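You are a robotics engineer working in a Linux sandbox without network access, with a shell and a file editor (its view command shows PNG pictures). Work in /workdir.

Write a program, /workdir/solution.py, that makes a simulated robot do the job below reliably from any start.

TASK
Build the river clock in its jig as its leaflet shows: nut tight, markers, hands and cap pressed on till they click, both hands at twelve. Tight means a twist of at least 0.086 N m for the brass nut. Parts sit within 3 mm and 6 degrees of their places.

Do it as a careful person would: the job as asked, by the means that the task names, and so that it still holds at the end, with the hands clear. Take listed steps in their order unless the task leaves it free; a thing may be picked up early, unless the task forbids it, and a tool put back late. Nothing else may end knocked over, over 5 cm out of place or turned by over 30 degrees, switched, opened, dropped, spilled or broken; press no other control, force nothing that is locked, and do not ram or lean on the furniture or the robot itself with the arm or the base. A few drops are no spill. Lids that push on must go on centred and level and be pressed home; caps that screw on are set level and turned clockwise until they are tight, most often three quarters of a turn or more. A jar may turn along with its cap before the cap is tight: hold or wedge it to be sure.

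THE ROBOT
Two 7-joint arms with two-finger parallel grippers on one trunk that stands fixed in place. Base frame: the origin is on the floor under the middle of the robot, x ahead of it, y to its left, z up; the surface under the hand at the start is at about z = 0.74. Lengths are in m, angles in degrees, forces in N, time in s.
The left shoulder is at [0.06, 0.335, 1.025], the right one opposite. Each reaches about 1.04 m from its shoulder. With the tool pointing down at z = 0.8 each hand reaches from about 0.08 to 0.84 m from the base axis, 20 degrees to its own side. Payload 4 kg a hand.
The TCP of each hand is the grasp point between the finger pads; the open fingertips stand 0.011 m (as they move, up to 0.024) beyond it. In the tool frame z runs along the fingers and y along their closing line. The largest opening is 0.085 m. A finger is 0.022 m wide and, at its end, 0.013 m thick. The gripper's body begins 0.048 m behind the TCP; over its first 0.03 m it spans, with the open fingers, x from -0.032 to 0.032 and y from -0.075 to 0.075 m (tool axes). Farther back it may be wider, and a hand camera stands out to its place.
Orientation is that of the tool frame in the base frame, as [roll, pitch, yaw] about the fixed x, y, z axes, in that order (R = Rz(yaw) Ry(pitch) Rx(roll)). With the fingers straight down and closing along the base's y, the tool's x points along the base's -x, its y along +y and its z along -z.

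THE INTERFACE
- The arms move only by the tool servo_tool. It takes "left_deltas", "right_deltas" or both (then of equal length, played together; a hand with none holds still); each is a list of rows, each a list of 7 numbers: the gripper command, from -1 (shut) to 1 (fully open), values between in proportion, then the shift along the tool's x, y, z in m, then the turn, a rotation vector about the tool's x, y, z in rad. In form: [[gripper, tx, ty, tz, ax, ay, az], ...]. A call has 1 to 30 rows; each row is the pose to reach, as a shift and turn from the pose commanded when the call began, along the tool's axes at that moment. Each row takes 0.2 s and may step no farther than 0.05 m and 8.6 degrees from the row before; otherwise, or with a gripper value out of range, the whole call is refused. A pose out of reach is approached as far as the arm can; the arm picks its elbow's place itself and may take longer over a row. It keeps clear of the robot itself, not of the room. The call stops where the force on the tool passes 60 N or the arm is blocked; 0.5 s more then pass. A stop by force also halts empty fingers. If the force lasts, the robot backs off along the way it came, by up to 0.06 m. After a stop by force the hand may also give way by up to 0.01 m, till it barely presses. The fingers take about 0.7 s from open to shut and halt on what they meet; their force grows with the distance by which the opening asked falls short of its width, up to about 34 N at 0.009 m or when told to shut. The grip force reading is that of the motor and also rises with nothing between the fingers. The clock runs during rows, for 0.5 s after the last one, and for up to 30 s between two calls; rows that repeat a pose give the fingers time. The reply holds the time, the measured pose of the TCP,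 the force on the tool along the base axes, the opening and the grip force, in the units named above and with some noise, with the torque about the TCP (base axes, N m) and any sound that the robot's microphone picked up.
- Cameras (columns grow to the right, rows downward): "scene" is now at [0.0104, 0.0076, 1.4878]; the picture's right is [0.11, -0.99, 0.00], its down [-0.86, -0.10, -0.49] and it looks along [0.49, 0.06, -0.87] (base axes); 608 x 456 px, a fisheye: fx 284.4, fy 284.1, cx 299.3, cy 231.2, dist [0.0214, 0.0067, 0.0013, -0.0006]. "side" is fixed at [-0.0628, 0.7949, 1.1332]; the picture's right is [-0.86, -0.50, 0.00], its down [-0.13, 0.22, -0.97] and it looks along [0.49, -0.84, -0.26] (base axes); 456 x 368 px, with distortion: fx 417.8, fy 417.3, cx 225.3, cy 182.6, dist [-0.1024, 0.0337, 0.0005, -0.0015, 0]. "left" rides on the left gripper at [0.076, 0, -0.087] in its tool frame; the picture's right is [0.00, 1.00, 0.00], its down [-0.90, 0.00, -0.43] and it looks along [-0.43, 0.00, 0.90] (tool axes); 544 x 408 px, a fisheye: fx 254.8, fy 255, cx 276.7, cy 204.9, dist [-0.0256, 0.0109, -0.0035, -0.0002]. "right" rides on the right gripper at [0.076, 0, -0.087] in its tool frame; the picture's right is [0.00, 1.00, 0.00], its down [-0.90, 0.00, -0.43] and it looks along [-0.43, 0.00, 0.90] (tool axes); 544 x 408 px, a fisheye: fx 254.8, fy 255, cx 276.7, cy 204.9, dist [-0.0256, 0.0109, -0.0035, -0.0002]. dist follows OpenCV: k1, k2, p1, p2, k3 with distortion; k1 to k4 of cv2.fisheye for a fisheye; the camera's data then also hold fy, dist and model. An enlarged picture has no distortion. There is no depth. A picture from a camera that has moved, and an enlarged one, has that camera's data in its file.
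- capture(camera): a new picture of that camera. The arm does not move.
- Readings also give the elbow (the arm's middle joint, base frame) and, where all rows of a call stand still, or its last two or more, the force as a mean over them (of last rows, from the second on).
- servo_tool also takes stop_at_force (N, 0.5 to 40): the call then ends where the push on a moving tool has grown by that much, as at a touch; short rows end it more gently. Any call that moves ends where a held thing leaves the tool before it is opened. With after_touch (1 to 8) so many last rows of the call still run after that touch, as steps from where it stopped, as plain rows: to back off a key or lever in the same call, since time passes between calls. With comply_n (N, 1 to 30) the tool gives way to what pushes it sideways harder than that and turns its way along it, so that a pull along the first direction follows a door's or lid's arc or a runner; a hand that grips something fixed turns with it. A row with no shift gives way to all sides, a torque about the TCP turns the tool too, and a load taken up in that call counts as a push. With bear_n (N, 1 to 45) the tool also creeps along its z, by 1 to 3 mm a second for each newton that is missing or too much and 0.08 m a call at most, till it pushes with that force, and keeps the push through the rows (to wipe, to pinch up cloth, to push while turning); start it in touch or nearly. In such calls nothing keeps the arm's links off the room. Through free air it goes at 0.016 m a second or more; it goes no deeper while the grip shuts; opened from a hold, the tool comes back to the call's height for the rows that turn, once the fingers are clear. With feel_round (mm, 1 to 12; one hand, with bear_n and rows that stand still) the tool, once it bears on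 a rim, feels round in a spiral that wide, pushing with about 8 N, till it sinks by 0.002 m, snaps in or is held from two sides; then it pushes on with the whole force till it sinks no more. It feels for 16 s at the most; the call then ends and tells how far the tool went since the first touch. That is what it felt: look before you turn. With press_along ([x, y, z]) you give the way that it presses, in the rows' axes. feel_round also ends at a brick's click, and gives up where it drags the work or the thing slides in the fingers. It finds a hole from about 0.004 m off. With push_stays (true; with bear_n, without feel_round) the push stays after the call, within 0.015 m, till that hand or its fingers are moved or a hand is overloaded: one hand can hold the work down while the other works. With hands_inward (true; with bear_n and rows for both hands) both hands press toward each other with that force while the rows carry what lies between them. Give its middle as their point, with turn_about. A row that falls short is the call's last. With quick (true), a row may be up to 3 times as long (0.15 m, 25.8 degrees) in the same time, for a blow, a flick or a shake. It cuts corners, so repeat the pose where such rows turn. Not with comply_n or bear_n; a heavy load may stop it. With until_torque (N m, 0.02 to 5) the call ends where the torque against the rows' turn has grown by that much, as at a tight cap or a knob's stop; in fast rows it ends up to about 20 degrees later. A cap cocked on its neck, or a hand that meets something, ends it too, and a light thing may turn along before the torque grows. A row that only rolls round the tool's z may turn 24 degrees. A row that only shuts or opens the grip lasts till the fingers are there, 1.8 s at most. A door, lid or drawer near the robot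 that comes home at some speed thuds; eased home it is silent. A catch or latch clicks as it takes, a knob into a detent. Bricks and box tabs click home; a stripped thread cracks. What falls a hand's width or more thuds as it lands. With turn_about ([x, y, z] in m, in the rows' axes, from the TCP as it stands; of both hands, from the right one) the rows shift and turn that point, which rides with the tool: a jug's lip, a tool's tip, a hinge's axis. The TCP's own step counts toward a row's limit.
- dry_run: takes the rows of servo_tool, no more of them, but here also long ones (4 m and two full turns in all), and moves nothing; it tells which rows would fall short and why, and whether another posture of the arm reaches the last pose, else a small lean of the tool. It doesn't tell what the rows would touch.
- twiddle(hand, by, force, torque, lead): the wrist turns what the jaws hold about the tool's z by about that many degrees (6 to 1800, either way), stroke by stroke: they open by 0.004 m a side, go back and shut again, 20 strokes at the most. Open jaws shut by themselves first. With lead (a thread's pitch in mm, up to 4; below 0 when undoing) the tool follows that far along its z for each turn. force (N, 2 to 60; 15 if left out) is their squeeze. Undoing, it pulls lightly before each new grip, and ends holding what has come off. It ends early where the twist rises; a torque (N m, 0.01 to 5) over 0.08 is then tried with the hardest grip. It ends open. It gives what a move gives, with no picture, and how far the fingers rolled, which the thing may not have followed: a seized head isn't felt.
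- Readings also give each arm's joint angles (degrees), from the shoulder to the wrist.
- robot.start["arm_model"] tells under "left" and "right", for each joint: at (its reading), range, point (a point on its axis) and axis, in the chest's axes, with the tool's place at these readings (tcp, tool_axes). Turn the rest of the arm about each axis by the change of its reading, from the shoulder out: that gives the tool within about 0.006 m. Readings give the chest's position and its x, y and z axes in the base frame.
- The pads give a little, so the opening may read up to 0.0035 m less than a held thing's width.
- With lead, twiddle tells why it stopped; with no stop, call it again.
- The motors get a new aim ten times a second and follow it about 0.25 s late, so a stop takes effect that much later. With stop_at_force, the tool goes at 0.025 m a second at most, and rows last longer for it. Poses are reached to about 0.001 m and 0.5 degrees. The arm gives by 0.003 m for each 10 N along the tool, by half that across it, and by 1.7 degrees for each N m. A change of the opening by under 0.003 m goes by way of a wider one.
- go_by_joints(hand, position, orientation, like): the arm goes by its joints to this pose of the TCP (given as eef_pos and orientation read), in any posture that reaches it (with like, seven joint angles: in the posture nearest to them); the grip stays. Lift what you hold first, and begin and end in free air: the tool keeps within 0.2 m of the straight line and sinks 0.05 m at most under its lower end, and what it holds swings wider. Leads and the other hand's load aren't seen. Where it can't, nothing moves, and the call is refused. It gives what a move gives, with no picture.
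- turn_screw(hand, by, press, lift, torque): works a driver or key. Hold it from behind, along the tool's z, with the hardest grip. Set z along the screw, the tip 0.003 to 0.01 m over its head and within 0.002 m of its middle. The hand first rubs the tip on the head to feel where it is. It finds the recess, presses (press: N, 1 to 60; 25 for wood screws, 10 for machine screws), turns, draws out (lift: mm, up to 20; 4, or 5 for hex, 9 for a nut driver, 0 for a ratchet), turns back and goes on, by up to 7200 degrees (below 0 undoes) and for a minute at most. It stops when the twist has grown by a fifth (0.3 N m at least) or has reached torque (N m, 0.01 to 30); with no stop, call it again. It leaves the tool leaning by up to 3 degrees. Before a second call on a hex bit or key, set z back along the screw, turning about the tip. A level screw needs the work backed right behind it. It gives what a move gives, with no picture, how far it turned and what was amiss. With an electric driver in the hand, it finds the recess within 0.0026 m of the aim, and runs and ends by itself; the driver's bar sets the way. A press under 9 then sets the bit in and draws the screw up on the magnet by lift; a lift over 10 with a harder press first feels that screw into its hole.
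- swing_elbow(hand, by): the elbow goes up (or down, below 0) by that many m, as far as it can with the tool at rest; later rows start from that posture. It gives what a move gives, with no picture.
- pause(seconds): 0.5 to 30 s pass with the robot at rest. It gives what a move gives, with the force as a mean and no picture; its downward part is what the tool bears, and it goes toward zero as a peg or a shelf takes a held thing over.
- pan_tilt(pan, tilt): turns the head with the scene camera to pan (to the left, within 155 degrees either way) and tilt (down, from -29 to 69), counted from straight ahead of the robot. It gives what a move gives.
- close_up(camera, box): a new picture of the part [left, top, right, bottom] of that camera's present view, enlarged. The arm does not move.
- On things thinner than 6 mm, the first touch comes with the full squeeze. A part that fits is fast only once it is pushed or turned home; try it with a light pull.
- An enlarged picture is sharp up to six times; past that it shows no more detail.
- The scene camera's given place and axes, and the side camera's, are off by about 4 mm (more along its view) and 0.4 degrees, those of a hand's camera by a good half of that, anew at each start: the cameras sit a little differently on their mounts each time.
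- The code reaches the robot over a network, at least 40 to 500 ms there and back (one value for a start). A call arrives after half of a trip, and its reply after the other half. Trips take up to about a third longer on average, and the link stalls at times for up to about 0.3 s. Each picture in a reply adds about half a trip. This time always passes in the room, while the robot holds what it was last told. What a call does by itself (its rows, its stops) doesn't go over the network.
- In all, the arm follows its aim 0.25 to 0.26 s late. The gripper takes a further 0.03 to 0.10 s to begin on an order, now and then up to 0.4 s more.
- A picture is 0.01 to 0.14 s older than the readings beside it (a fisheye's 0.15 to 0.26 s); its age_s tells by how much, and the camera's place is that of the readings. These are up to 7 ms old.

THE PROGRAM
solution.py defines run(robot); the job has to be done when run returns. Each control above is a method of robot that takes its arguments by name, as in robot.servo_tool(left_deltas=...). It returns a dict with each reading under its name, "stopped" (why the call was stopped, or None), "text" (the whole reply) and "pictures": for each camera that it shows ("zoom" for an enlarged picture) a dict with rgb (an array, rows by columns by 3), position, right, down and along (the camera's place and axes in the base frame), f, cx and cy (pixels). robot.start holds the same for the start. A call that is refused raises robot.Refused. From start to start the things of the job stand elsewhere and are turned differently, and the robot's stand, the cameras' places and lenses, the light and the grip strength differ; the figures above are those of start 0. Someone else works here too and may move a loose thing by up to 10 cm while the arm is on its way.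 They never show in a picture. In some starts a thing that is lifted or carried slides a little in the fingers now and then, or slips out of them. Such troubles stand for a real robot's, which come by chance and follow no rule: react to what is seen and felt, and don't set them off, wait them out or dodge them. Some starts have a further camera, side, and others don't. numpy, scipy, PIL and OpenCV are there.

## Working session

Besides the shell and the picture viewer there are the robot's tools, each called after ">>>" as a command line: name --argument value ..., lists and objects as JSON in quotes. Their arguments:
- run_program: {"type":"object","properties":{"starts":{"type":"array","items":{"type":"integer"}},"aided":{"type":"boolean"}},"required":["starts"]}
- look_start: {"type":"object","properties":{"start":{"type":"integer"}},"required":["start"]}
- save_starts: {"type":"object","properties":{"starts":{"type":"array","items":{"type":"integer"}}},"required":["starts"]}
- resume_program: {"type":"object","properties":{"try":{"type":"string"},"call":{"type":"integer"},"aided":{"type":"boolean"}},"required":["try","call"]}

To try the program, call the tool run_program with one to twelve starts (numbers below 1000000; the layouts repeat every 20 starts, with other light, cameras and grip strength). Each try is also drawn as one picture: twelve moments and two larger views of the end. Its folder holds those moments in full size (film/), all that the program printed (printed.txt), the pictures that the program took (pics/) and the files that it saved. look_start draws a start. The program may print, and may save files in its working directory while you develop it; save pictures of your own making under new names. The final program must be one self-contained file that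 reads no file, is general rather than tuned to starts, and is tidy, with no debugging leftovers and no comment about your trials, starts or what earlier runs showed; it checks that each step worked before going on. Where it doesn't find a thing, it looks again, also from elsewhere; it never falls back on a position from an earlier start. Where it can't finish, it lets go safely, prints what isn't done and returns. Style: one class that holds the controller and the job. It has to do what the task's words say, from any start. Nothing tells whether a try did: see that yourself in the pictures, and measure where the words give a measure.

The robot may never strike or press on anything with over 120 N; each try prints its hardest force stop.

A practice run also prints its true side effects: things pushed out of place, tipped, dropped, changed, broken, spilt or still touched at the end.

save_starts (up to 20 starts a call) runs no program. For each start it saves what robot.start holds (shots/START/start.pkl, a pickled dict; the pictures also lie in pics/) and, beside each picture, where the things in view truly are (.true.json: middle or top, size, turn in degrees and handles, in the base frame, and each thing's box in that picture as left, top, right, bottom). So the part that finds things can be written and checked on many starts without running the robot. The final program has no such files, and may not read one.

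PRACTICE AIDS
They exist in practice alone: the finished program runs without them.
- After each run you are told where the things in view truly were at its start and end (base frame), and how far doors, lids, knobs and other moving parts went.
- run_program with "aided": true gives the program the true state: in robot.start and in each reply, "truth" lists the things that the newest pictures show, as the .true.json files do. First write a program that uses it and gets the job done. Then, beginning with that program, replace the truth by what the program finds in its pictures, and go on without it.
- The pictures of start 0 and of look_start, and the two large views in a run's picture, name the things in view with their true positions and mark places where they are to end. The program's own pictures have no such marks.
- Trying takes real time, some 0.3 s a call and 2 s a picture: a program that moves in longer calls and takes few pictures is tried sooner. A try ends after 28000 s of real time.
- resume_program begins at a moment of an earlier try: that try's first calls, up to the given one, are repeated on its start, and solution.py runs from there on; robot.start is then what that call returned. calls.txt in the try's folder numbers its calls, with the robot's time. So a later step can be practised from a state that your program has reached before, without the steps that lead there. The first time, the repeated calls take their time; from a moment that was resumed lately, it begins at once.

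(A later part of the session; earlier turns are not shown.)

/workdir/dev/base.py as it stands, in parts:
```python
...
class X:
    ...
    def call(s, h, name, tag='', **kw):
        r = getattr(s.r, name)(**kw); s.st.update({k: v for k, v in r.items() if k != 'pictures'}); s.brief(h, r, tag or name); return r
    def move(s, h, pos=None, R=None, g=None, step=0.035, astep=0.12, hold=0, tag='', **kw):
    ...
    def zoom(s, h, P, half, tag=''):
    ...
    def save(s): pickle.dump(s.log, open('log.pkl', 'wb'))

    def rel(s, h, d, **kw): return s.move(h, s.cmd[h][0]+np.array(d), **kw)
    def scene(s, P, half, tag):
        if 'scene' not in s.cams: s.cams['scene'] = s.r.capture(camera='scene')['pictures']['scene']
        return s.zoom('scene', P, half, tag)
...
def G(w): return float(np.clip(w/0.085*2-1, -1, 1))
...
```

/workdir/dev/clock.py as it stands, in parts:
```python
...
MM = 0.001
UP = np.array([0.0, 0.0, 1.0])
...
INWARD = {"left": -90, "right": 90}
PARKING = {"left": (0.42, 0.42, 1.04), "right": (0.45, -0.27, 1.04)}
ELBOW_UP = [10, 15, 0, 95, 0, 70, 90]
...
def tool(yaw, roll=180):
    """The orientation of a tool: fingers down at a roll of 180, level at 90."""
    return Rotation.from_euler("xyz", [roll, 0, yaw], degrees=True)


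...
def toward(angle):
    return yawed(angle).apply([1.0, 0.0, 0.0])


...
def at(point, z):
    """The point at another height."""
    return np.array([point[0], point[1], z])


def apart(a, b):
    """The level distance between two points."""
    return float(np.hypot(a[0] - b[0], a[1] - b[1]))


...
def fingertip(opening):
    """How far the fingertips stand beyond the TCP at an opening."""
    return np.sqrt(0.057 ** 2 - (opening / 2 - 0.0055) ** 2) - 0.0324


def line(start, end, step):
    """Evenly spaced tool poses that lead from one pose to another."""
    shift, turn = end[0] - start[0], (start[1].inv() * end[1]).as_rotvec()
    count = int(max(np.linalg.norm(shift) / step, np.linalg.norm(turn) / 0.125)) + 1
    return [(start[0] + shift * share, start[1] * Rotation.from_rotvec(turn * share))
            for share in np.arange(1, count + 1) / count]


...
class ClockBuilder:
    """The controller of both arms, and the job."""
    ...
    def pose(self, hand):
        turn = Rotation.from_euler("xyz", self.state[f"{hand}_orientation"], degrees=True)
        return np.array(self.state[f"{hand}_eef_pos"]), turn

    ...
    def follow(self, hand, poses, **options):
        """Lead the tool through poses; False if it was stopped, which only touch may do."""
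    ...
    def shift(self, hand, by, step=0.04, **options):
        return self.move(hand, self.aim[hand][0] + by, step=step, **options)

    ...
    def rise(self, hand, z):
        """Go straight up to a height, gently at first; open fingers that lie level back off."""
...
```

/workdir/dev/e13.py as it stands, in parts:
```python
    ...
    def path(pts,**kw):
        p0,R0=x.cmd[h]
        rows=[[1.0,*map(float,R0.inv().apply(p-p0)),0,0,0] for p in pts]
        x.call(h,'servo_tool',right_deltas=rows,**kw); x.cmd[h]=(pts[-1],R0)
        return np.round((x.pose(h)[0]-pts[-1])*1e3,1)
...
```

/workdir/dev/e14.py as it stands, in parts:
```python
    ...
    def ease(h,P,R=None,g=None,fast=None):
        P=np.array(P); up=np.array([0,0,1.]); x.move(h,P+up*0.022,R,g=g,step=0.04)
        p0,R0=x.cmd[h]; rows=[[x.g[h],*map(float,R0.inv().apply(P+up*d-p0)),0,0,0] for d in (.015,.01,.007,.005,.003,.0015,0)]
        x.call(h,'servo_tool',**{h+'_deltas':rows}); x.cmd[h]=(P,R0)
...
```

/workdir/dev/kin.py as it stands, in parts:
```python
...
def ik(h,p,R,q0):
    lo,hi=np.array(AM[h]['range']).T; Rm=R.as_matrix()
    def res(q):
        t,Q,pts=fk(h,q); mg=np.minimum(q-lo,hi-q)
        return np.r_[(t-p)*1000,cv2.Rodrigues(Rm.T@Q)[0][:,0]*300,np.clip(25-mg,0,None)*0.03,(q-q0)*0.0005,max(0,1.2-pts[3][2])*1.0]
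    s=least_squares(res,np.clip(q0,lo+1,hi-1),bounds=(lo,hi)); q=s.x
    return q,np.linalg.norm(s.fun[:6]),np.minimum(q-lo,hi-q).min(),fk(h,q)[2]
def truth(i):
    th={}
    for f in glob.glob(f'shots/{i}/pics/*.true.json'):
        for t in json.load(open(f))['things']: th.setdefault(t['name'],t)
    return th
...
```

```bash
cd /workdir; for s in 10 3; do echo "#### $s"; awk '/== step 1 /,/== step 5/' runs/024_start$s/trace.txt | grep -v 'calibrate\|spot_\|rise<\|park<' | cut -c1-190 | head -42; done
```

```text
#### 10
== step 1 movement after call 14
15 t28.5 settle<travel l [375.5 247.4 838.9] 180.2,-0.1,-101.8 F[-0.1 -0.1 0.0] op75.2
    FIT#7 fetch_movement score 0.59 at [374.7 247.2 740.0] yaw -11.7 d [-1.6 -0.4 0.0] 0.2
17 t33.1 settle<fetch_movement l [373.8 246.1 769.7] 180.2,-0.1,-101.8 F[0.2 0.3 0.8] op75.2
18 t34.8 grip<take l [373.8 246.0 769.8] 180.2,0.0,-101.9 F[0.6 0.2 0.1] op56.1
19 t36.4 shift<fetch_movement l [377.2 246.4 788.6] 180.3,0.0,-101.9 F[1.1 -0.3 -0.8] op56.1
21 t41.7 settle<travel l [468.4 70.3 854.5] 179.9,0.3,-90.0 F[-0.2 1.2 -0.8] op56.1
22 t45.6 probe<lower l [467.1 69.9 822.8] 180.0,0.2,-90.1 F[-0.4 -2.1 1.4] op56.1 stopped in row 16 (left hand): touch
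23 t51.6 feel<lower l [465.4 69.3 817.4] 180.2,0.1,-90.0 F[-0.3 0.1 1.5] op56.1 the left tool went since the first touch: [-0.0009, -0.0008, -0.0053] stopped in row 3 (left hand): it sank an
24 t52.6 grip<set_movement l [465.4 69.4 817.4] 180.2,0.1,-90.0 F[-0.3 0.1 0.3] op67.9
== step 2 movement check after call 26
27 t61.8 settle<travel r [465.8 -5.8 919.6] 180.0,0.0,90.0 F[0.4 -0.7 0.2] op85.1
    FIT#10 check_movement score 0.64 at [465.8 69.3 789.0] yaw -0.0 d [-0.7 -1.0 0.0] -0.2
== step 3 rubber washer after call 33
34 t70.7 settle<travel r [677.5 -98.1 810.9] 180.1,0.0,120.2 F[0.0 0.3 0.6] op39.2
    FIT#11 see<fetch score 0.35 at [679.6 -98.6 756.0] yaw 0.0 d [0.1 -0.1 0.0] 0.0
36 t73.8 settle<fetch r [683.0 -96.5 774.3] 180.1,0.0,120.2 F[1.1 -0.7 0.0] op39.2
37 t74.9 grip<take r [683.5 -98.6 774.9] 180.1,0.0,120.2 F[0.0 -1.0 -0.3] op27.0
39 t80.9 settle<travel r [464.8 69.3 888.0] 180.2,-0.2,89.7 F[-0.5 0.6 -0.3] op27.0
    FIT#12 see<offer score 0.38 at [465.0 69.0 869.7] yaw 90.0 d [0.3 -0.4 0.0] 0.0
41 t84.5 probe<lower r [465.9 66.8 860.5] 180.2,-0.2,89.7 F[0.1 0.6 0.2] op27.0 stopped in row 13 (right hand): touch
42 t87.0 feel<lower r [466.9 68.5 852.4] 179.9,-0.5,89.7 F[-1.3 -0.4 0.9] op26.0 the right tool went since the first touch: [0.0003, 0.0009, -0.0074] stopped in row 3 (right hand): it sank a
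43 t88.1 probe<lower r [466.9 68.6 852.3] 179.9,-0.5,89.7 F[-0.8 1.0 -0.2] op26.0 stopped in row 3 (right hand): touch
44 t106.7 feel<lower r [464.5 69.1 828.2] 180.1,0.0,90.5 F[3.2 0.7 6.2] op26.0 the right tool went since the first touch: [-0.0023, 0.0004, -0.0001]
45 t107.5 relax<feel r [464.5 69.4 828.6] 180.1,0.0,90.6 F[-1.2 1.6 3.0] op26.0
46 t108.5 grip<release r [464.9 68.6 827.7] 180.1,0.0,90.6 F[-0.5 0.1 1.3] op34.0
48 t112.2 settle<confirm r [465.9 69.4 887.7] 180.1,0.0,90.6 F[-0.5 -0.3 0.0] op48.0
    FIT#13 see<confirm score 0.34 at [466.4 70.2 805.0] yaw 0.0 d [0.6 0.9 0.0] 0.0
== step 4 dial after call 49
52 t121.8 settle<travel l [553.0 344.4 935.3] 180.2,0.1,-90.0 F[-0.6 0.7 0.1] op32.0
    FIT#16 fit_dial<fetch_dial score 0.30 at [552.5 265.3 808.0] yaw 0.0 d [0.0 0.8 0.0] 0.0
    FIT#17 fit_dial<fetch_dial score 0.37 at [552.5 265.1 808.0] yaw 35.5 d [0.0 -0.2 0.0] 35.5
54 t128.2 settle<fetch_dial l [438.8 332.5 949.1] 159.4,0.0,57.5 F[-0.3 -0.4 0.3] op32.0
55 t130.7 settle<fetch_dial l [438.6 331.4 920.8] 131.4,-0.1,57.3 F[-0.7 0.3 0.9] op32.0 left hand out of reach, approached as far as the arm can: row 5 (row 5: joint 4 at its end (1 is at t
!!  dial RuntimeError('the left arm: out of reach')
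56 t137.2 settle<travel l [550.9 342.1 949.9] 179.9,-0.2,-89.7 F[0.2 0.9 -0.9] op32.0
57 t138.7 settle<travel l [552.1 342.5 939.5] 179.9,-0.3,-89.6 F[0.4 0.1 0.0] op32.0
    FIT#20 fit_dial<fetch_dial score 0.30 at [553.1 265.7 808.0] yaw 0.0 d [0.6 1.1 0.0] 0.0
    FIT#21 fit_dial<fetch_dial score 0.37 at [553.1 265.7 808.0] yaw 35.5 d [0.0 0.0 0.0] 35.5
59 t144.9 settle<fetch_dial l [439.3 329.5 946.7] 159.3,-0.2,57.5 F[-0.3 0.2 -0.5] op32.0
60 t147.4 settle<fetch_dial l [438.6 331.1 922.1] 130.9,-0.3,57.3 F[0.4 0.5 -0.7] op32.0 left hand out of reach, approached as far as the arm can: row 5 (row 5: joint 4 at its end (1 is at t
!!  dial RuntimeError('the left arm: out of reach')
#### 3
== step 1 movement after call 14
15 t28.7 settle<travel l [428.9 221.3 839.3] 180.0,0.0,-124.8 F[0.1 -0.2 -0.5] op75.9
    FIT#8 fetch_movement score 0.52 at [430.6 219.4 740.0] yaw -34.5 d [0.2 -1.8 0.0] 0.1
17 t33.3 settle<fetch_movement l [431.1 220.1 767.9] 180.0,0.0,-124.8 F[0.5 0.2 0.6] op75.9
18 t34.9 grip<take l [431.0 220.1 768.0] 180.0,0.0,-124.6 F[0.7 0.0 0.3] op56.1
19 t36.5 shift<fetch_movement l [430.7 219.8 790.1] 180.0,0.0,-124.6 F[0.0 -0.7 -0.9] op56.1
21 t41.8 settle<travel l [465.4 71.4 855.5] 180.0,0.2,-90.0 F[0.4 -0.6 -0.6] op56.1
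22 t46.1 probe<lower l [464.7 68.9 818.0] 180.0,0.2,-90.0 F[0.3 1.5 -0.4] op56.1 stopped in row 18 (left hand): touch
23 t47.0 grip<set_movement l [464.6 68.9 818.1] 180.0,0.2,-90.0 F[-0.7 0.5 0.7] op68.0
== step 2 movement check after call 25
26 t56.0 settle<travel r [464.3 -6.5 917.5] 179.9,-0.1,90.2 F[0.7 -0.1 0.2] op85.1
    FIT#11 check_movement score 0.64 at [464.2 70.7 789.0] yaw -0.5 d [-0.3 0.6 0.0] -0.4
== step 3 rubber washer after call 32
33 t64.6 settle<travel r [609.7 -121.8 811.1] 180.1,0.1,119.6 F[-0.6 -0.2 0.1] op39.0
    FIT#12 see<fetch score 0.45 at [609.0 -118.2 756.0] yaw 0.0 d [0.0 2.8 0.0] 0.0
35 t67.6 settle<fetch r [607.6 -117.5 773.5] 180.0,0.0,120.1 F[-1.0 0.4 0.6] op39.0
36 t68.6 grip<take r [607.6 -117.6 773.4] 180.0,0.0,120.1 F[-0.9 1.0 -0.5] op27.3
38 t74.3 settle<travel r [466.0 69.9 886.8] 180.0,0.2,90.3 F[0.6 0.3 -0.5] op27.3
    FIT#13 see<offer score 0.45 at [465.2 68.5 869.1] yaw 90.0 d [-0.8 -1.3 0.0] 0.0
40 t78.8 probe<lower r [464.1 72.8 851.3] 180.0,0.2,90.3 F[-1.0 -0.7 0.8] op27.3 stopped in row 17 (right hand): touch
41 t97.4 feel<lower r [463.5 70.9 829.0] 179.9,-0.3,88.7 F[2.1 0.9 8.2] op27.3 the right tool went since the first touch: [-0.0008, -0.0023, 0.0]
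42 t98.2 relax<feel r [463.5 71.5 828.6] 179.8,-0.1,88.6 F[0.8 -0.6 1.3] op27.3
43 t99.1 grip<release r [463.4 71.6 828.4] 179.9,-0.1,88.6 F[0.4 -0.6 -0.8] op33.4
45 t102.8 settle<confirm r [464.8 70.6 887.4] 179.9,-0.1,88.6 F[-0.5 -0.5 0.2] op47.5
    FIT#14 see<confirm score 0.32 at [465.2 70.6 805.0] yaw 0.0 d [0.9 -0.1 0.0] 0.0
== step 4 dial after call 46
49 t112.1 settle<travel l [408.5 503.0 938.5] 180.2,0.2,-90.3 F[-0.6 0.3 -0.1] op32.0
    FIT#17 fit_dial<fetch_dial score 0.27 at [410.7 423.6 808.0] yaw 0.0 d [2.3 -3.2 0.0] 0.0
    FIT#18 fit_dial<fetch_dial score 0.41 at [410.7 423.8 808.0] yaw -34.2 d [0.0 0.2 0.0] -34.2
51 t118.3 settle<fetch_dial l [414.5 555.6 902.5] 111.0,-0.2,9.5 F[0.1 -0.5 -0.3] op32.0 [-54.7, 60.9, 8.8, 72.8, -43.5, 109.0, 64.8]
52 t121.0 settle<fetch_dial l [415.4 555.5 799.7] 96.9,-0.1,9.6 F[0.2 -0.2 0.5] op32.0 [-64.8, 82.4, -10.2, 60.3, -35.8, 108.1, 60.4]
53 t123.6 fetch_dial<set_dial l [424.2 509.0 801.8] 96.9,-0.1,9.6 F[-0.1 0.4 0.1] op32.0 [-63.0, 79.5, -11.3, 70.0, -36.7, 100.9, 63.0]
54 t124.8 grip<take l [422.3 509.2 803.7] 95.2,0.0,9.5 F[-0.6 1.1 5.4] op18.8 [-63.2, 80.3, -11.6, 69.5, -37.0, 102.2, 62.8]
55 t126.5 fetch_dial<set_dial l [423.2 510.0 815.2] 90.6,0.0,9.9 F[1.1 -0.4 -2.8] op17.8 [-63.9, 82.4, -12.8, 67.7, -38.1, 105.8, 61.8]
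57 t130.5 settle<set_dial l [427.6 267.3 898.6] 89.8,-0.1,32.8 F[0.4 -0.4 -0.2] op0.0 stopped in row 8 (left hand): the held thing left the tool;  the measured one [-65.1, 71.3, -25.1, 132.5
!!  dial RuntimeError('the left arm: stopped in row 8 (left hand): the held thing left the tool; the commanded pose is now the measured one')
59 t138.6 settle<travel l [410.1 502.9 943.8] 179.9,0.1,-90.4 F[-0.6 -0.2 -0.7] op32.0
60 t139.9 settle<travel l [411.0 504.5 938.4] 179.8,0.0,-90.3 F[-0.2 -0.1 0.8] op32.0
    FIT#21 fit_dial<fetch_dial score 0.05 at [415.8 426.6 808.0] yaw 0.0 d [7.3 -0.2 0.0] 0.0
    FIT#22 fit_dial<fetch_dial score 0.03 at [416.0 420.3 808.0] yaw 96.1 d [0.2 -6.3 0.0] 96.1
66 t146.1 settle<travel l [398.1 374.6 1054.3] 180.3,0.0,-89.7 F[-0.2 -0.6 0.2] op32.0
68 t149.2 settle<travel l [549.0 377.2 1056.1] 180.1,-0.2,-90.2 F[0.3 -0.3 0.0] op32.0
```

View /workdir/runs/024_start3/film.png

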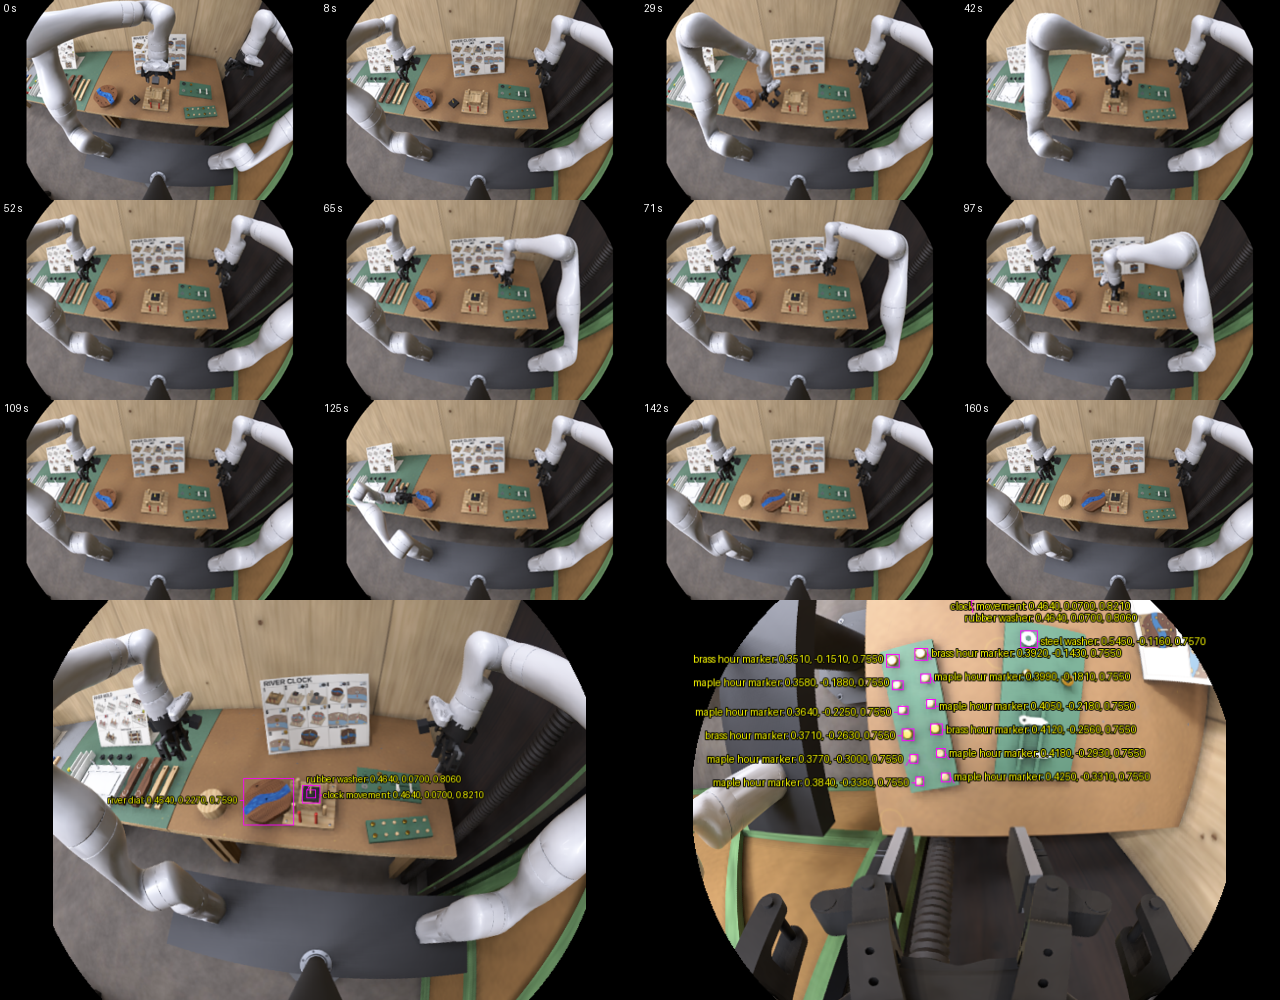

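```bash
cd /workdir && for s in 0 1; do python3 - <<E
import re
t=open('runs/017_start$s/printed.txt').read()
print(re.sub(r'\s*\n   ',' | ',t).replace('  ',' ')[:1500])
E
done; grep -h 'out of reach' runs/024_start10/trace.txt | head -1 | cut -c1-400
```

```text
A 26.7 | [ 3. -0.7 -1.4] [ 0.5 -2.2 -0.2] | [-1.8 -3.  0.7] [-2.1 -2.4 0.7] | [-2.8 3.7 1. ] [-1.3 1.7 2.2] | [-1.5 2.7 0.7] [-0.9 1.6 -1. ] | [1. 1. 0.2] [1. 0.6 0.3] | [-1. -0.2 -0.7] [-0.9 -0.3 -0.7]
B 44.8 | [-1.1 -0.4 2.7] | [1.3 0.1 1.1] | [ 0.1 -0.4 -0.6] | [-0.7 1.7 1.7] | [-1.1 0.2 0.7] | [-0.8 -0.4 0.2]
C 70.0 | [-1. -0.1 1. ] | [-0.8 -0.8 0.4] | [ 0. -1.  1.3] | [0.5 0.7 0.6] | [-0.7 1.2 0.2] | [ 1.2 -0.3 0.5]
D 89.3 | [-0.3 -0.5 1.3] | [-0.8 -0.7 0.5] | [1.2 0.6 0.9] | [-0.1 -0.2 1.1] | [-0.6 1.6 0.9] | [-0.9 -1.2 0.9]
E 112.2 | [-0.8 0.5 0.6] | [ 0.4 -0.8 1.2] | [0.1 0.8 0.2] | [1.3 0.8 0.2] | [-0.7 0.  0.6] | [ 0.1 -0.5 0.6]
F 138.8 | [-1.5 1.1 -0.1] [ 0.5 -0.7 1.9] | [-0.8 -0.8 0.9] [-0.7 0.7 0.2] | [-1.2 -0.5 -0.6] [ 0.3 -0.1 1.7] | [-1.7 1.4 1.3] [-0.1 0.5 0.2] | [ 0. -1.3 0.1] [-0.7 -0.4 -0.8] | [-0.7 -0.5 1.7] [-1.6 -0.1 1.6]

A 26.8 | [ 1.3 -1.7 -0.8] [ 2.6 -1.1 -0.3] | [-2.3 0. -0.9] [-2.  0.5 -0.9] | [ 2.5 -0.4 -1.8] [ 2.4 -0.4 -1.8] | [ 3.9 -1.8 1.6] [ 3.9 -1.1 1.4] | [ 0.3 -2.7 -2.9] [ 0.1 -2.3 -2.7] | [ 0.7 -0.5 -0.8] [ 1.1 -0.3 -0.7]
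B 44.5 | [-0.5 0.2 -0.5] | [ 0.9 -0.6 -0.1] | [ 0. -1.4 -2.4] | [ 0.6 -0.5 -0.7] | [ 1.5 -1.3 0.2] | [ 2.4 0. -0.4]
C 69.4 | [ 1.9 -0.4 -1.1] | [ 1.2 -0.9 -0.4] | [-0.9 -1.4 0.5] | [ 1.1 -1.8 0. ] | [-0.5 -0.3 -0.6] | [ 1.8 -1.  1.1]
D 88.3 | [ 2.3 -0.6 0.3] | [ 0.1 0.9 -1.8] | [ 1.4 0.6 -1.2] | [-0.9 -0.7 -0.6] | [ 2. -1.2 0.6] | [ 0.9 -0.1 -1.8]
E 110.8 | [0.8 0.1 0.4] | [-0.6 0.3 -0.5] | [0.7 0.4 0.7] | [ 0.5 -0.9 -0.1] | [-0.7 -0.3 -0.1] | [ 1.4 -0.1 -0.5]
F 136.8 | [ 0.9 0.1 -0.2] [2.2 0.4 1.3] | [ 1.8 -0.5 -1.2] [ 1.  0. -0.1] | [-0.6 -1.4 0.2] [ 0.9 -1.5 -1.2] | [ 1.5 -0.7 -1.3] [ 2.3 0.2 -0.5] | [-1.4 -2.  0.7] [ 1.3 -0.3 -0.8] | [ 0.9 -0.2 -1.1] [ 2.2 -0.1 0.6]

55 t130.7 settle<fetch_dial l [438.6 331.4 920.8] 131.4,-0.1,57.3 F[-0.7 0.3 0.9] op32.0 left hand out of reach, approached as far as the arm can: row 5 (row 5: joint 4 at its end (1 is at the should
```

```bash
cd /workdir && grep -A1 '^56 ' runs/024_start3/trace.txt | cut -c1-260; grep -n 'thud' runs/024_start3/trace.txt | head -3
cat dev/base.py > solution.py; cat >> solution.py <<'E'
def run(robot):
    x = X(robot); h='left'
    def br(h,r,tag=''): print(tag,r['t'],x.st[h+'_eef_pos'],x.st[h+'_moment'],x.st[h+'_opening'],x.st[h+'_grasp_force'],r['stopped'] and r['stopped'][:70])
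    x.brief=br
    x.zoom('scene',[0.41,0.42,0.89],0.13,'a') if 'scene' in x.cams else x.scene([0.41,0.42,0.89],0.13,'a')
    for i in range(3): x.call(h,'pause',seconds=2)
    p,R=x.cmd[h]; P=np.array([0.427,0.149,p[2]]); R1=Rot.from_euler('xyz',[90,0,44],degrees=True)
    rv=(R.inv()*R1).as_rotvec()
    for i in range(1,7):
        r=x.move(h,p+(P-p)*i/6,R*Rot.from_rotvec(rv*i/6),step=0.012)
        if r['stopped']: break
        x.scene(x.cmd[h][0]+[0.02,-0.08,0],0.13,'a')
    x.scene([0.41,0.42,0.78],0.1,'a')
    x.save()
E
```

```text
56 t128.4 rise<set_dial l [421.6 509.9 899.8] 90.3,0.0,9.9 F[-0.5 0.2 -3.7] op17.8 [-65.1, 72.4, -14.4, 74.2, -39.9, 107.7, 58.1]
57 t130.5 settle<set_dial l [427.6 267.3 898.6] 89.8,-0.1,32.8 F[0.4 -0.4 -0.2] op0.0 stopped in row 8 (left hand): the held thing left the tool;  the measured one [-65.1, 71.3, -25.1, 132.5, -74.1, 60.8, 102.8]
```

>>> resume_program --try "024_start3" --call 56

```text
start 3: the program ran to its end; ended at 127 s after 9 calls; force stops 0; side effects: none; picture: runs/025_start3/film.png
truly, at the start (base frame, m): clock movement middle [0.432, 0.22, 0.772], turned -125.0 degrees; river dial middle [0.416, 0.421, 0.799], turned -124.0 degrees; rubber washer middle [0.609, -0.119, 0.757], turned -93.0 degrees; steel washer middle [0.545, -0.116, 0.757], turned -93.0 degrees; brass hour marker middle [0.351, -0.151, 0.755], turned -80.0 degrees; maple hour marker middle [0.358, -0.188, 0.755], turned -80.0 degrees; maple hour marker middle [0.364, -0.225, 0.755], turned -80.0 degrees; brass hour marker middle [0.371, -0.263, 0.755], turned -80.0 degrees; maple hour marker middle [0.377, -0.3, 0.755], turned -80.0 degrees; maple hour marker middle [0.384, -0.338, 0.755], turned -80.0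 degrees; brass hour marker middle [0.392, -0.143, 0.755], turned -80.0 degrees; maple hour marker middle [0.399, -0.181, 0.755], turned -80.0 degrees; maple hour marker middle [0.405, -0.218, 0.755], turned -80.0 degrees; brass hour marker middle [0.412, -0.256, 0.755], turned -80.0 degrees; maple hour marker middle [0.418, -0.293, 0.755], turned -80.0 degrees; maple hour marker middle [0.425, -0.331, 0.755], turned -80.0 degrees
truly, at the end (base frame, m): clock movement middle [0.464, 0.07, 0.821], turned -90.0 degrees; river dial middle [0.427, 0.292, 0.774], turned -121.0 degrees; rubber washer middle [0.465, 0.07, 0.806], turned -121.0 degrees; steel washer middle [0.545, -0.116, 0.757], turned -93.0 degrees; brass hour marker middle [0.351, -0.151, 0.755], turned -80.0 degrees; maple hour marker middle [0.358, -0.188, 0.755], turned -80.0 degrees; maple hour marker middle [0.364, -0.225, 0.755], turned -80.0 degrees; brass hour marker middle [0.371, -0.263, 0.755], turned -80.0 degrees; maple hour marker middle [0.377, -0.3, 0.755], turned -80.0 degrees; maple hour marker middle [0.384, -0.338, 0.755], turned -80.0 degrees; brass hour marker middle [0.392, -0.143, 0.755], turned -80.0 degrees; maple hour marker middle [0.399, -0.181, 0.755], turned -80.0 degrees; maple hour marker middle [0.405, -0.218, 0.755], turned -80.0 degrees; brass hour marker middle [0.412, -0.256, 0.755], turned -80.0 degrees; maple hour marker middle [0.418, -0.293, 0.755], turned -80.0 degrees; maple hour marker middle [0.425, -0.331, 0.755], turned -80.0 degrees
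pause 118.1 [0.4211, 0.5097, 0.8995] [0.29, -0.03, 0.02] 0.0178 38.7 None
pause 120.7 [0.4211, 0.5097, 0.8995] [0.26, 0.03, 0.05] 0.0178 38.7 None
pause 123.2 [0.4211, 0.5097, 0.8995] [0.28, 0.01, 0.06] 0.0178 38.4 None
move 125.0 [0.4233, 0.4481, 0.8991] [0.31, 0.02, -0.01] 0.0179 38.5 None
move 127.0 [0.4233, 0.3933, 0.8973] [-0.04, -0.04, 0.0] 0.0 31.1 stopped in row 6 (left hand): the held thing left the tool; the comman
```

```bash
cd /workdir && cat dev/base.py > solution.py; cat >> solution.py <<'E'
def run(robot):
    x = X(robot); h='left'; x.g[h]=G(0.032)
    def br(h,r,tag=''): print(tag,r['t'],x.st[h+'_eef_pos'],x.st[h+'_ft_force'][2],x.st[h+'_moment'],x.st[h+'_opening'],x.st[h+'_grasp_force'],r['stopped'] and r['stopped'][:60])
    x.brief=br
    p,R=x.cmd[h]; u=R.apply([0,0,1]); u[2]=0
    x.rel(h,u*0.014+[0,0,-0.001],step=0.003,stop_at_force=4)
    x.move(h,g=-1); x.move(h,x.cmd[h][0]+[0,0,0.014],Rot.from_euler('xyz',[90,0,9.6],degrees=True),step=0.0025); x.rel(h,[0,0,0.085],step=0.02)
    p,R=x.cmd[h]; P=np.array([0.427,0.149,p[2]]); R1=Rot.from_euler('xyz',[90,0,44],degrees=True)
    rv=(R.inv()*R1).as_rotvec()
    for i in (4,5,6,7,8,9,10,11,12,14,16,20,24):
        r=x.move(h,p+(P-p)*i/24,R*Rot.from_rotvec(rv*i/24),step=0.012)
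        x.scene(x.cmd[h][0]+[0.02,-0.08,-0.03],0.15,'a')
        if r['stopped']: break
    x.save()
E
```

```text
(no output)
```

>>> resume_program --try "024_start3" --call 53

```text
start 3: the program ran to its end; ended at 121 s after 11 calls; force stops 0; side effects: none; picture: runs/026_start3/film.png
truly, at the start (base frame, m): clock movement middle [0.432, 0.22, 0.772], turned -125.0 degrees; river dial middle [0.416, 0.421, 0.799], turned -124.0 degrees; rubber washer middle [0.609, -0.119, 0.757], turned -93.0 degrees; steel washer middle [0.545, -0.116, 0.757], turned -93.0 degrees; brass hour marker middle [0.351, -0.151, 0.755], turned -80.0 degrees; maple hour marker middle [0.358, -0.188, 0.755], turned -80.0 degrees; maple hour marker middle [0.364, -0.225, 0.755], turned -80.0 degrees; brass hour marker middle [0.371, -0.263, 0.755], turned -80.0 degrees; maple hour marker middle [0.377, -0.3, 0.755], turned -80.0 degrees; maple hour marker middle [0.384, -0.338, 0.755], turned -80.0 degrees; brass hour marker middle [0.392, -0.143, 0.755], turned -80.0 degrees; maple hour marker middle [0.399, -0.181, 0.755], turned -80.0 degrees; maple hour marker middle [0.405, -0.218, 0.755], turned -80.0 degrees; brass hour marker middle [0.412, -0.256, 0.755], turned -80.0 degrees; maple hour marker middle [0.418, -0.293, 0.755], turned -80.0 degrees; maple hour marker middle [0.425, -0.331, 0.755], turned -80.0 degrees
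truly, at the end (base frame, m): clock movement middle [0.464, 0.07, 0.821], turned -90.0 degrees; river dial middle [0.432, 0.311, 0.777], turned -117.0 degrees; rubber washer middle [0.465, 0.07, 0.806], turned -121.0 degrees; steel washer middle [0.545, -0.116, 0.757], turned -93.0 degrees; brass hour marker middle [0.351, -0.151, 0.755], turned -80.0 degrees; maple hour marker middle [0.358, -0.188, 0.755], turned -80.0 degrees; maple hour marker middle [0.364, -0.225, 0.755], turned -80.0 degrees; brass hour marker middle [0.371, -0.263, 0.755], turned -80.0 degrees; maple hour marker middle [0.377, -0.3, 0.755], turned -80.0 degrees; maple hour marker middle [0.384, -0.338, 0.755], turned -80.0 degrees; brass hour marker middle [0.392, -0.143, 0.755], turned -80.0 degrees; maple hour marker middle [0.399, -0.181, 0.755], turned -80.0 degrees; maple hour marker middle [0.405, -0.218, 0.755], turned -80.0 degrees; brass hour marker middle [0.412, -0.256, 0.755], turned -80.0 degrees; maple hour marker middle [0.418, -0.293, 0.755], turned -80.0 degrees; maple hour marker middle [0.425, -0.331, 0.755], turned -80.0 degrees
move 112.4 [0.4251, 0.4954, 0.8] -0.3 [0.01, 0.04, -0.03] 0.0322 0.4 None
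move 113.4 [0.4248, 0.4946, 0.8022] 5.7 [-0.86, -0.08, 0.04] 0.0201 37.8 None
move 115.1 [0.4255, 0.4972, 0.8133] -4.1 [0.26, -0.06, -0.03] 0.018 38.8 None
move 116.7 [0.4239, 0.4952, 0.8973] -3.3 [0.18, -0.04, -0.04] 0.018 38.7 None
move 118.2 [0.4229, 0.438, 0.8972] -3.5 [0.32, -0.03, 0.02] 0.018 39.3 None
move 119.4 [0.4251, 0.4248, 0.9] 1.0 [-0.04, 0.01, -0.03] 0.0306 3.2 None
move 120.4 [0.4251, 0.418, 0.8981] 0.2 [-0.04, 0.03, -0.01] 0.0 31.4 stopped in row 2 (left hand): the held thing left the tool;
```

```bash
cd /workdir && cat dev/clock.py > solution.py; cat >> solution.py <<'E'
def run(robot):
    b=ClockBuilder(robot); h='right'
    for hand, place in PARKING.items():
        b.call("go_by_joints", hand=hand, position=list(place), orientation=[180, 0, INWARD[hand]], like=ELBOW_UP); b.aim[hand]=(np.array(place),tool(INWARD[hand]))
    def err(P): return '(%4.1f %4.1f %4.1f)'%tuple((b.pose(h)[0]-P)*1e3)
    def settle(P,ease):
        t=b.aim[h][1]; poses=line(b.aim[h],(P+ease[0]*MM*UP,t),0.04)+[(P+o*MM*UP,t) for o in ease[1:]]
        b.follow(h,poses)
    T=[np.array(p) for p in ([.465,.07,.89],[.38,-.2,.83],[.52,.04,.89],[.62,-.12,.83],[.41,.1,.89])]
    for mode in 'ABCD':
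        print(mode,b.state['t'])
        for P in T:
            out=[]; b.rise(h,0.92)
            settle(P,(22,15,10,7,5,3,1.5,0)); out.append(err(P))
            if mode=='B':
                for i in range(3):
                    b.shift(h,0.8*at(P-b.pose(h)[0],0),step=1); out.append(err(P))
            if mode=='C':
                for i in range(2):
                    p,t=b.aim[h]; b.follow(h,[(p+r*MM*toward(120*k),t) for k,r in enumerate((3,2.5,2,1.5,1,.5,0))]); out.append(err(P))
            for i in range(1,4):
                if mode=='D': b.shift(h,0.7*at(P-b.pose(h)[0],0)-3*MM*UP,step=1.1*MM,stop_at_force=4)
                else: b.shift(h,-3*MM*UP,step=1.1*MM,stop_at_force=4)
                out.append(('| ' if i==1 else '')+err(P-3*i*MM*UP))
            print(*out,file=F); b.aim[h]=b.aim[h]
        print(mode,file=F)
    F.close()
F=open('out.txt','w')
E
```

```text
(no output)
```

>>> run_program --starts '[10]'

```text
start 10: the program ran to its end; ended at 206 s after 126 calls; force stops 0; side effects: none; picture: runs/027_start10/film.png
truly, at the start (base frame, m): clock movement middle [0.375, 0.248, 0.772], turned -102.0 degrees; river dial middle [0.556, 0.268, 0.799], turned -55.0 degrees; rubber washer middle [0.681, -0.099, 0.757], turned -90.0 degrees; steel washer middle [0.617, -0.099, 0.757], turned -90.0 degrees; brass hour marker middle [0.401, -0.085, 0.755], turned -96.0 degrees; maple hour marker middle [0.397, -0.122, 0.755], turned -96.0 degrees; maple hour marker middle [0.393, -0.16, 0.755], turned -96.0 degrees; brass hour marker middle [0.389, -0.198, 0.755], turned -96.0 degrees; maple hour marker middle [0.385, -0.236, 0.755], turned -96.0 degrees; maple hour marker middle [0.381, -0.274, 0.755], turned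 -96.0 degrees; brass hour marker middle [0.442, -0.089, 0.755], turned -96.0 degrees; maple hour marker middle [0.438, -0.127, 0.755], turned -96.0 degrees; maple hour marker middle [0.434, -0.165, 0.755], turned -96.0 degrees; brass hour marker middle [0.431, -0.202, 0.755], turned -96.0 degrees; maple hour marker middle [0.427, -0.24, 0.755], turned -96.0 degrees; maple hour marker middle [0.423, -0.278, 0.755], turned -96.0 degrees
truly, at the end (base frame, m): clock movement middle [0.375, 0.248, 0.772], turned -102.0 degrees; river dial middle [0.556, 0.268, 0.799], turned -55.0 degrees; rubber washer middle [0.681, -0.099, 0.757], turned -90.0 degrees; steel washer middle [0.617, -0.099, 0.757], turned -90.0 degrees; brass hour marker middle [0.401, -0.085, 0.755], turned -96.0 degrees; maple hour marker middle [0.397, -0.122, 0.755], turned -96.0 degrees; maple hour marker middle [0.393, -0.16, 0.755], turned -96.0 degrees; brass hour marker middle [0.389, -0.198, 0.755], turned -96.0 degrees; maple hour marker middle [0.385, -0.236, 0.755], turned -96.0 degrees; maple hour marker middle [0.381, -0.274, 0.755], turned -96.0 degrees; brass hour marker middle [0.442, -0.089, 0.755], turned -96.0 degrees; maple hour marker middle [0.438, -0.127, 0.755], turned -96.0 degrees; maple hour marker middle [0.434, -0.165, 0.755], turned -96.0 degrees; brass hour marker middle [0.431, -0.202, 0.755], turned -96.0 degrees; maple hour marker middle [0.427, -0.24, 0.755], turned -96.0 degrees; maple hour marker middle [0.423, -0.278, 0.755], turned -96.0 degrees
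A 7.1
B 49.0
C 102.3
D 163.9
```

```bash
cd /workdir && cat runs/027_start10/out.txt
```

```text
(-0.7  0.5 -0.5) | (-0.6 -1.1 -0.1) (-0.6 -0.1  0.2) ( 0.1 -1.2  1.2)
( 0.4 -0.7 -2.2) | ( 1.2  0.2  0.6) ( 0.6  0.8 -0.3) (-0.4 -0.2 -0.4)
(-1.2  0.2 -0.6) | ( 0.9 -0.8 -0.6) (-1.3 -0.1  1.0) (-0.3 -0.1  0.5)
( 0.9 -0.2  0.5) | ( 1.0 -1.0 -0.6) ( 0.7  0.8 -0.4) ( 1.2  0.5  0.2)
(-0.8  0.6 -0.7) | (-0.5  0.1  1.0) (-0.8 -0.4  0.2) (-0.5  1.0 -0.1)
A
( 0.4 -1.3  0.0) (-1.8  0.3 -0.3) ( 1.5 -0.1 -0.9) ( 0.7  0.0 -0.9) | (-1.5  0.4 -0.8) (-0.2  0.1 -2.0) ( 0.2  0.9 -0.6)
(-0.1 -1.0 -0.7) (-0.1  0.8  0.1) ( 0.7 -0.4  0.4) ( 0.7 -0.3  0.5) | (-1.7 -0.2 -0.3) ( 0.3  1.0 -0.4) ( 0.2  0.2  0.3)
(-0.8  0.6  0.3) (-0.3 -1.4 -1.1) ( 1.3  1.0 -0.4) (-0.9 -0.8 -0.5) | (-0.1 -0.4  1.3) ( 0.2 -0.9  0.9) (-1.1  1.6  0.3)
( 0.0 -0.2  0.1) ( 0.0 -0.2  0.2) ( 0.0 -0.2  0.2) ( 0.0 -0.2  0.2) | (-0.7  1.4 -0.1) (-0.4  0.5 -0.8) (-0.3  0.3  0.8)
( 0.5 -0.2 -1.3) (-1.5  1.0  1.3) ( 0.6  0.2  0.2) ( 2.1 -1.3 -0.3) | ( 0.6 -0.7 -0.3) (-0.5 -1.0  0.2) ( 0.9 -0.4 -1.1)
B
(-0.1  0.0  1.0) (-1.1  0.5  0.0) (-0.1  2.0 -0.8) | (-0.9 -0.3  0.5) ( 2.0 -0.7  0.0) ( 0.5  0.3  0.8)
(-0.8  0.5 -0.5) ( 0.4  1.1  0.7) ( 0.1 -0.8 -1.0) | (-0.1  0.1 -0.2) ( 0.4  0.9 -0.9) ( 0.0  1.0 -1.1)
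( 0.2 -0.7  0.9) ( 0.6  0.6 -1.2) ( 0.2  1.1  0.0) | ( 0.8  1.4  0.4) ( 0.4  0.8  1.2) ( 0.8  0.2 -0.3)
( 0.9 -0.7  0.3) (-0.8  0.4  1.5) (-0.5  0.2  1.5) | (-0.3  0.4  0.7) (-0.3  0.6 -0.7) (-2.3 -0.5  0.9)
(-0.2  0.0 -1.6) (-0.7  0.9  0.1) (-0.5  0.5  0.3) | ( 0.2  0.0 -0.3) (-0.4 -1.1  1.3) ( 0.0  0.8  0.3)
C
(-0.5  0.3  0.8) | ( 0.7  1.3  0.5) ( 0.5 -2.6  1.6) (-1.3  1.5  0.0)
(-0.3 -0.6 -0.4) | ( 0.3  1.1 -0.2) ( 0.7 -0.5 -1.2) (-0.2  0.3  1.5)
(-0.4  0.1 -0.5) | ( 0.4  0.3 -0.5) (-0.3  0.1 -0.8) ( 1.3  0.0 -1.2)
( 0.5  0.8  0.4) | ( 0.5 -1.1  0.9) (-0.4  0.9 -0.9) (-1.4 -0.6 -0.1)
(-0.7  0.5  1.6) | ( 1.2 -0.9  0.7) (-0.8  1.3  0.5) ( 1.2 -1.1  1.3)
D
```

```bash
cd /workdir && cat > /tmp/a.py <<'E'
import sys; sys.path.insert(0,'dev')
import kin
from clock import *
J=np.array([.465,.0705,0])
def hand_pose(c,b,tilt,gap=.035,out=0):
    turn=tool(b+180)*Rotation.from_euler('y',tilt,degrees=True)
    return c+(np.sqrt(.09**2-(gap/2)**2)+out)*toward(b)-turn.apply([.011,0,fingertip(gap)]),turn
q0={'left':np.array([-8,30,7,80,-1,73,105.]),'right':np.array([30,50,0,50,0,74,90.])}
for i in range(20):
    t=kin.truth(i)['river dial']; yaw=t['yaw']+90; c=at(np.array(t['centre'])-.0055*toward(yaw),.799)
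    def cost(s):
        b=s+yaw; fing=c+.115*toward(b)
        room=min(apart(fing,J+[.0495*x,.0495*y,0]) for x in(-1,1) for y in (-1,1))
        return abs(b+105)+0.5*abs(s+90)+3000*max(0,.06-room),room
    s=min(range(-130,-49,5),key=lambda s:cost(s)[0]); out=[]
    for cc,b in ((c,s+yaw),(at(c,.88),s+yaw),(at(J,.817),s)):
        for h,bb,tilt in (('right',b,25),('left',b+180,10)):
            q,e,m,pts=kin.ik(h,*hand_pose(cc,bb,tilt),q0[h]); out.append(f'{h[0]} e{e:.0f} m{m:.0f} q4={q[3]:.0f}')
    print(i,c[:2].round(2),yaw,'s',s,'room %.3f'%cost(s)[1],*out,sep=' ')
E
python3 /tmp/a.py
```

```text
0 [0.56 0.3 ] -23.0 s -85 room 0.071 r e0 m71 q4=74 l e0 m55 q4=78 r e0 m68 q4=70 l e0 m47 q4=73 r e0 m42 q4=103 l e0 m33 q4=112
1 [0.54 0.3 ] 20.0 s -125 room 0.069 r e0 m70 q4=75 l e0 m55 q4=85 r e0 m69 q4=71 l e0 m51 q4=80 r e0 m20 q4=125 l e0 m55 q4=90
2 [0.59 0.29] -10.0 s -95 room 0.078 r e0 m65 q4=67 l e0 m56 q4=73 r e0 m61 q4=63 l e0 m45 q4=68 r e0 m35 q4=110 l e0 m38 q4=107
3 [0.41 0.42] -34.0 s -70 room 0.195 r e0 m69 q4=71 l e0 m39 q4=101 r e0 m64 q4=66 l e0 m39 q4=97 r e0 m55 q4=90 l e0 m27 q4=118
4 [0.54 0.27] -21.0 s -100 room 0.061 r e0 m58 q4=87 l e0 m51 q4=78 r e0 m62 q4=83 l e0 m46 q4=72 r e0 m31 q4=114 l e0 m41 q4=104
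5 [0.54 0.27] -30.0 s -90 room 0.060 r e0 m59 q4=86 l e0 m52 q4=77 r e0 m63 q4=82 l e0 m46 q4=72 r e0 m38 q4=107 l e0 m36 q4=109
6 [0.54 0.36] -8.0 s -95 room 0.125 r e0 m62 q4=64 l e0 m53 q4=83 r e0 m57 q4=59 l e0 m49 q4=78 r e0 m35 q4=110 l e0 m38 q4=107
7 [0.55 0.38] -20.0 s -85 room 0.145 r e0 m57 q4=59 l e0 m52 q4=79 r e0 m53 q4=55 l e0 m47 q4=73 r e0 m42 q4=103 l e0 m33 q4=112
8 [0.53 0.33] 25.0 s -130 room 0.105 r e0 m70 q4=72 l e0 m53 q4=86 r e0 m66 q4=68 l e0 m51 q4=81 r e0 m19 q4=126 l e0 m58 q4=87
9 [0.57 0.31] -32.0 s -75 room 0.078 r e0 m69 q4=71 l e0 m55 q4=78 r e0 m65 q4=67 l e0 m47 q4=73 r e0 m51 q4=94 l e0 m29 q4=116
10 [0.55 0.26] 35.0 s -115 room 0.065 r e0 m55 q4=57 l e0 m46 q4=99 r e0 m50 q4=52 l e0 m51 q4=94 r e0 m23 q4=122 l e0 m49 q4=96
11 [0.49 0.41] 34.0 s -130 room 0.175 r e0 m56 q4=58 l e0 m47 q4=93 r e0 m51 q4=53 l e0 m48 q4=88 r e0 m19 q4=126 l e0 m58 q4=87
12 [0.56 0.26] -6.0 s -75 room 0.065 r e0 m56 q4=58 l e0 m47 q4=98 r e0 m52 q4=54 l e0 m52 q4=93 r e0 m51 q4=94 l e0 m29 q4=116
13 [0.55 0.27] 25.0 s -110 room 0.062 r e0 m59 q4=61 l e0 m49 q4=96 r e0 m55 q4=57 l e0 m54 q4=91 r e0 m25 q4=120 l e0 m47 q4=98
14 [0.58 0.38] -23.0 s -85 room 0.155 r e0 m51 q4=53 l e0 m51 q4=69 r e0 m46 q4=48 l e0 m42 q4=64 r e0 m42 q4=103 l e0 m33 q4=112
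15 [0.54 0.29] -8.0 s -100 room 0.061 r e0 m66 q4=79 l e0 m55 q4=84 r e0 m70 q4=75 l e0 m50 q4=79 r e0 m31 q4=114 l e0 m41 q4=104
16 [0.55 0.35] 21.0 s -125 room 0.118 r e0 m63 q4=65 l e0 m53 q4=81 r e0 m58 q4=60 l e0 m49 q4=77 r e0 m20 q4=125 l e0 m55 q4=90
17 [0.59 0.35] -6.0 s -100 room 0.125 r e0 m55 q4=57 l e0 m53 q4=70 r e0 m50 q4=52 l e0 m43 q4=64 r e0 m31 q4=114 l e0 m41 q4=104
18 [0.5 0.4] 21.0 s -125 room 0.177 r e0 m59 q4=61 l e0 m54 q4=86 r e0 m54 q4=56 l e0 m50 q4=81 r e0 m20 q4=125 l e0 m55 q4=90
19 [0.46 0.41] 15.0 s -120 room 0.180 r e0 m64 q4=66 l e0 m52 q4=93 r e0 m60 q4=62 l e0 m50 q4=88 r e0 m21 q4=124 l e0 m52 q4=93
```

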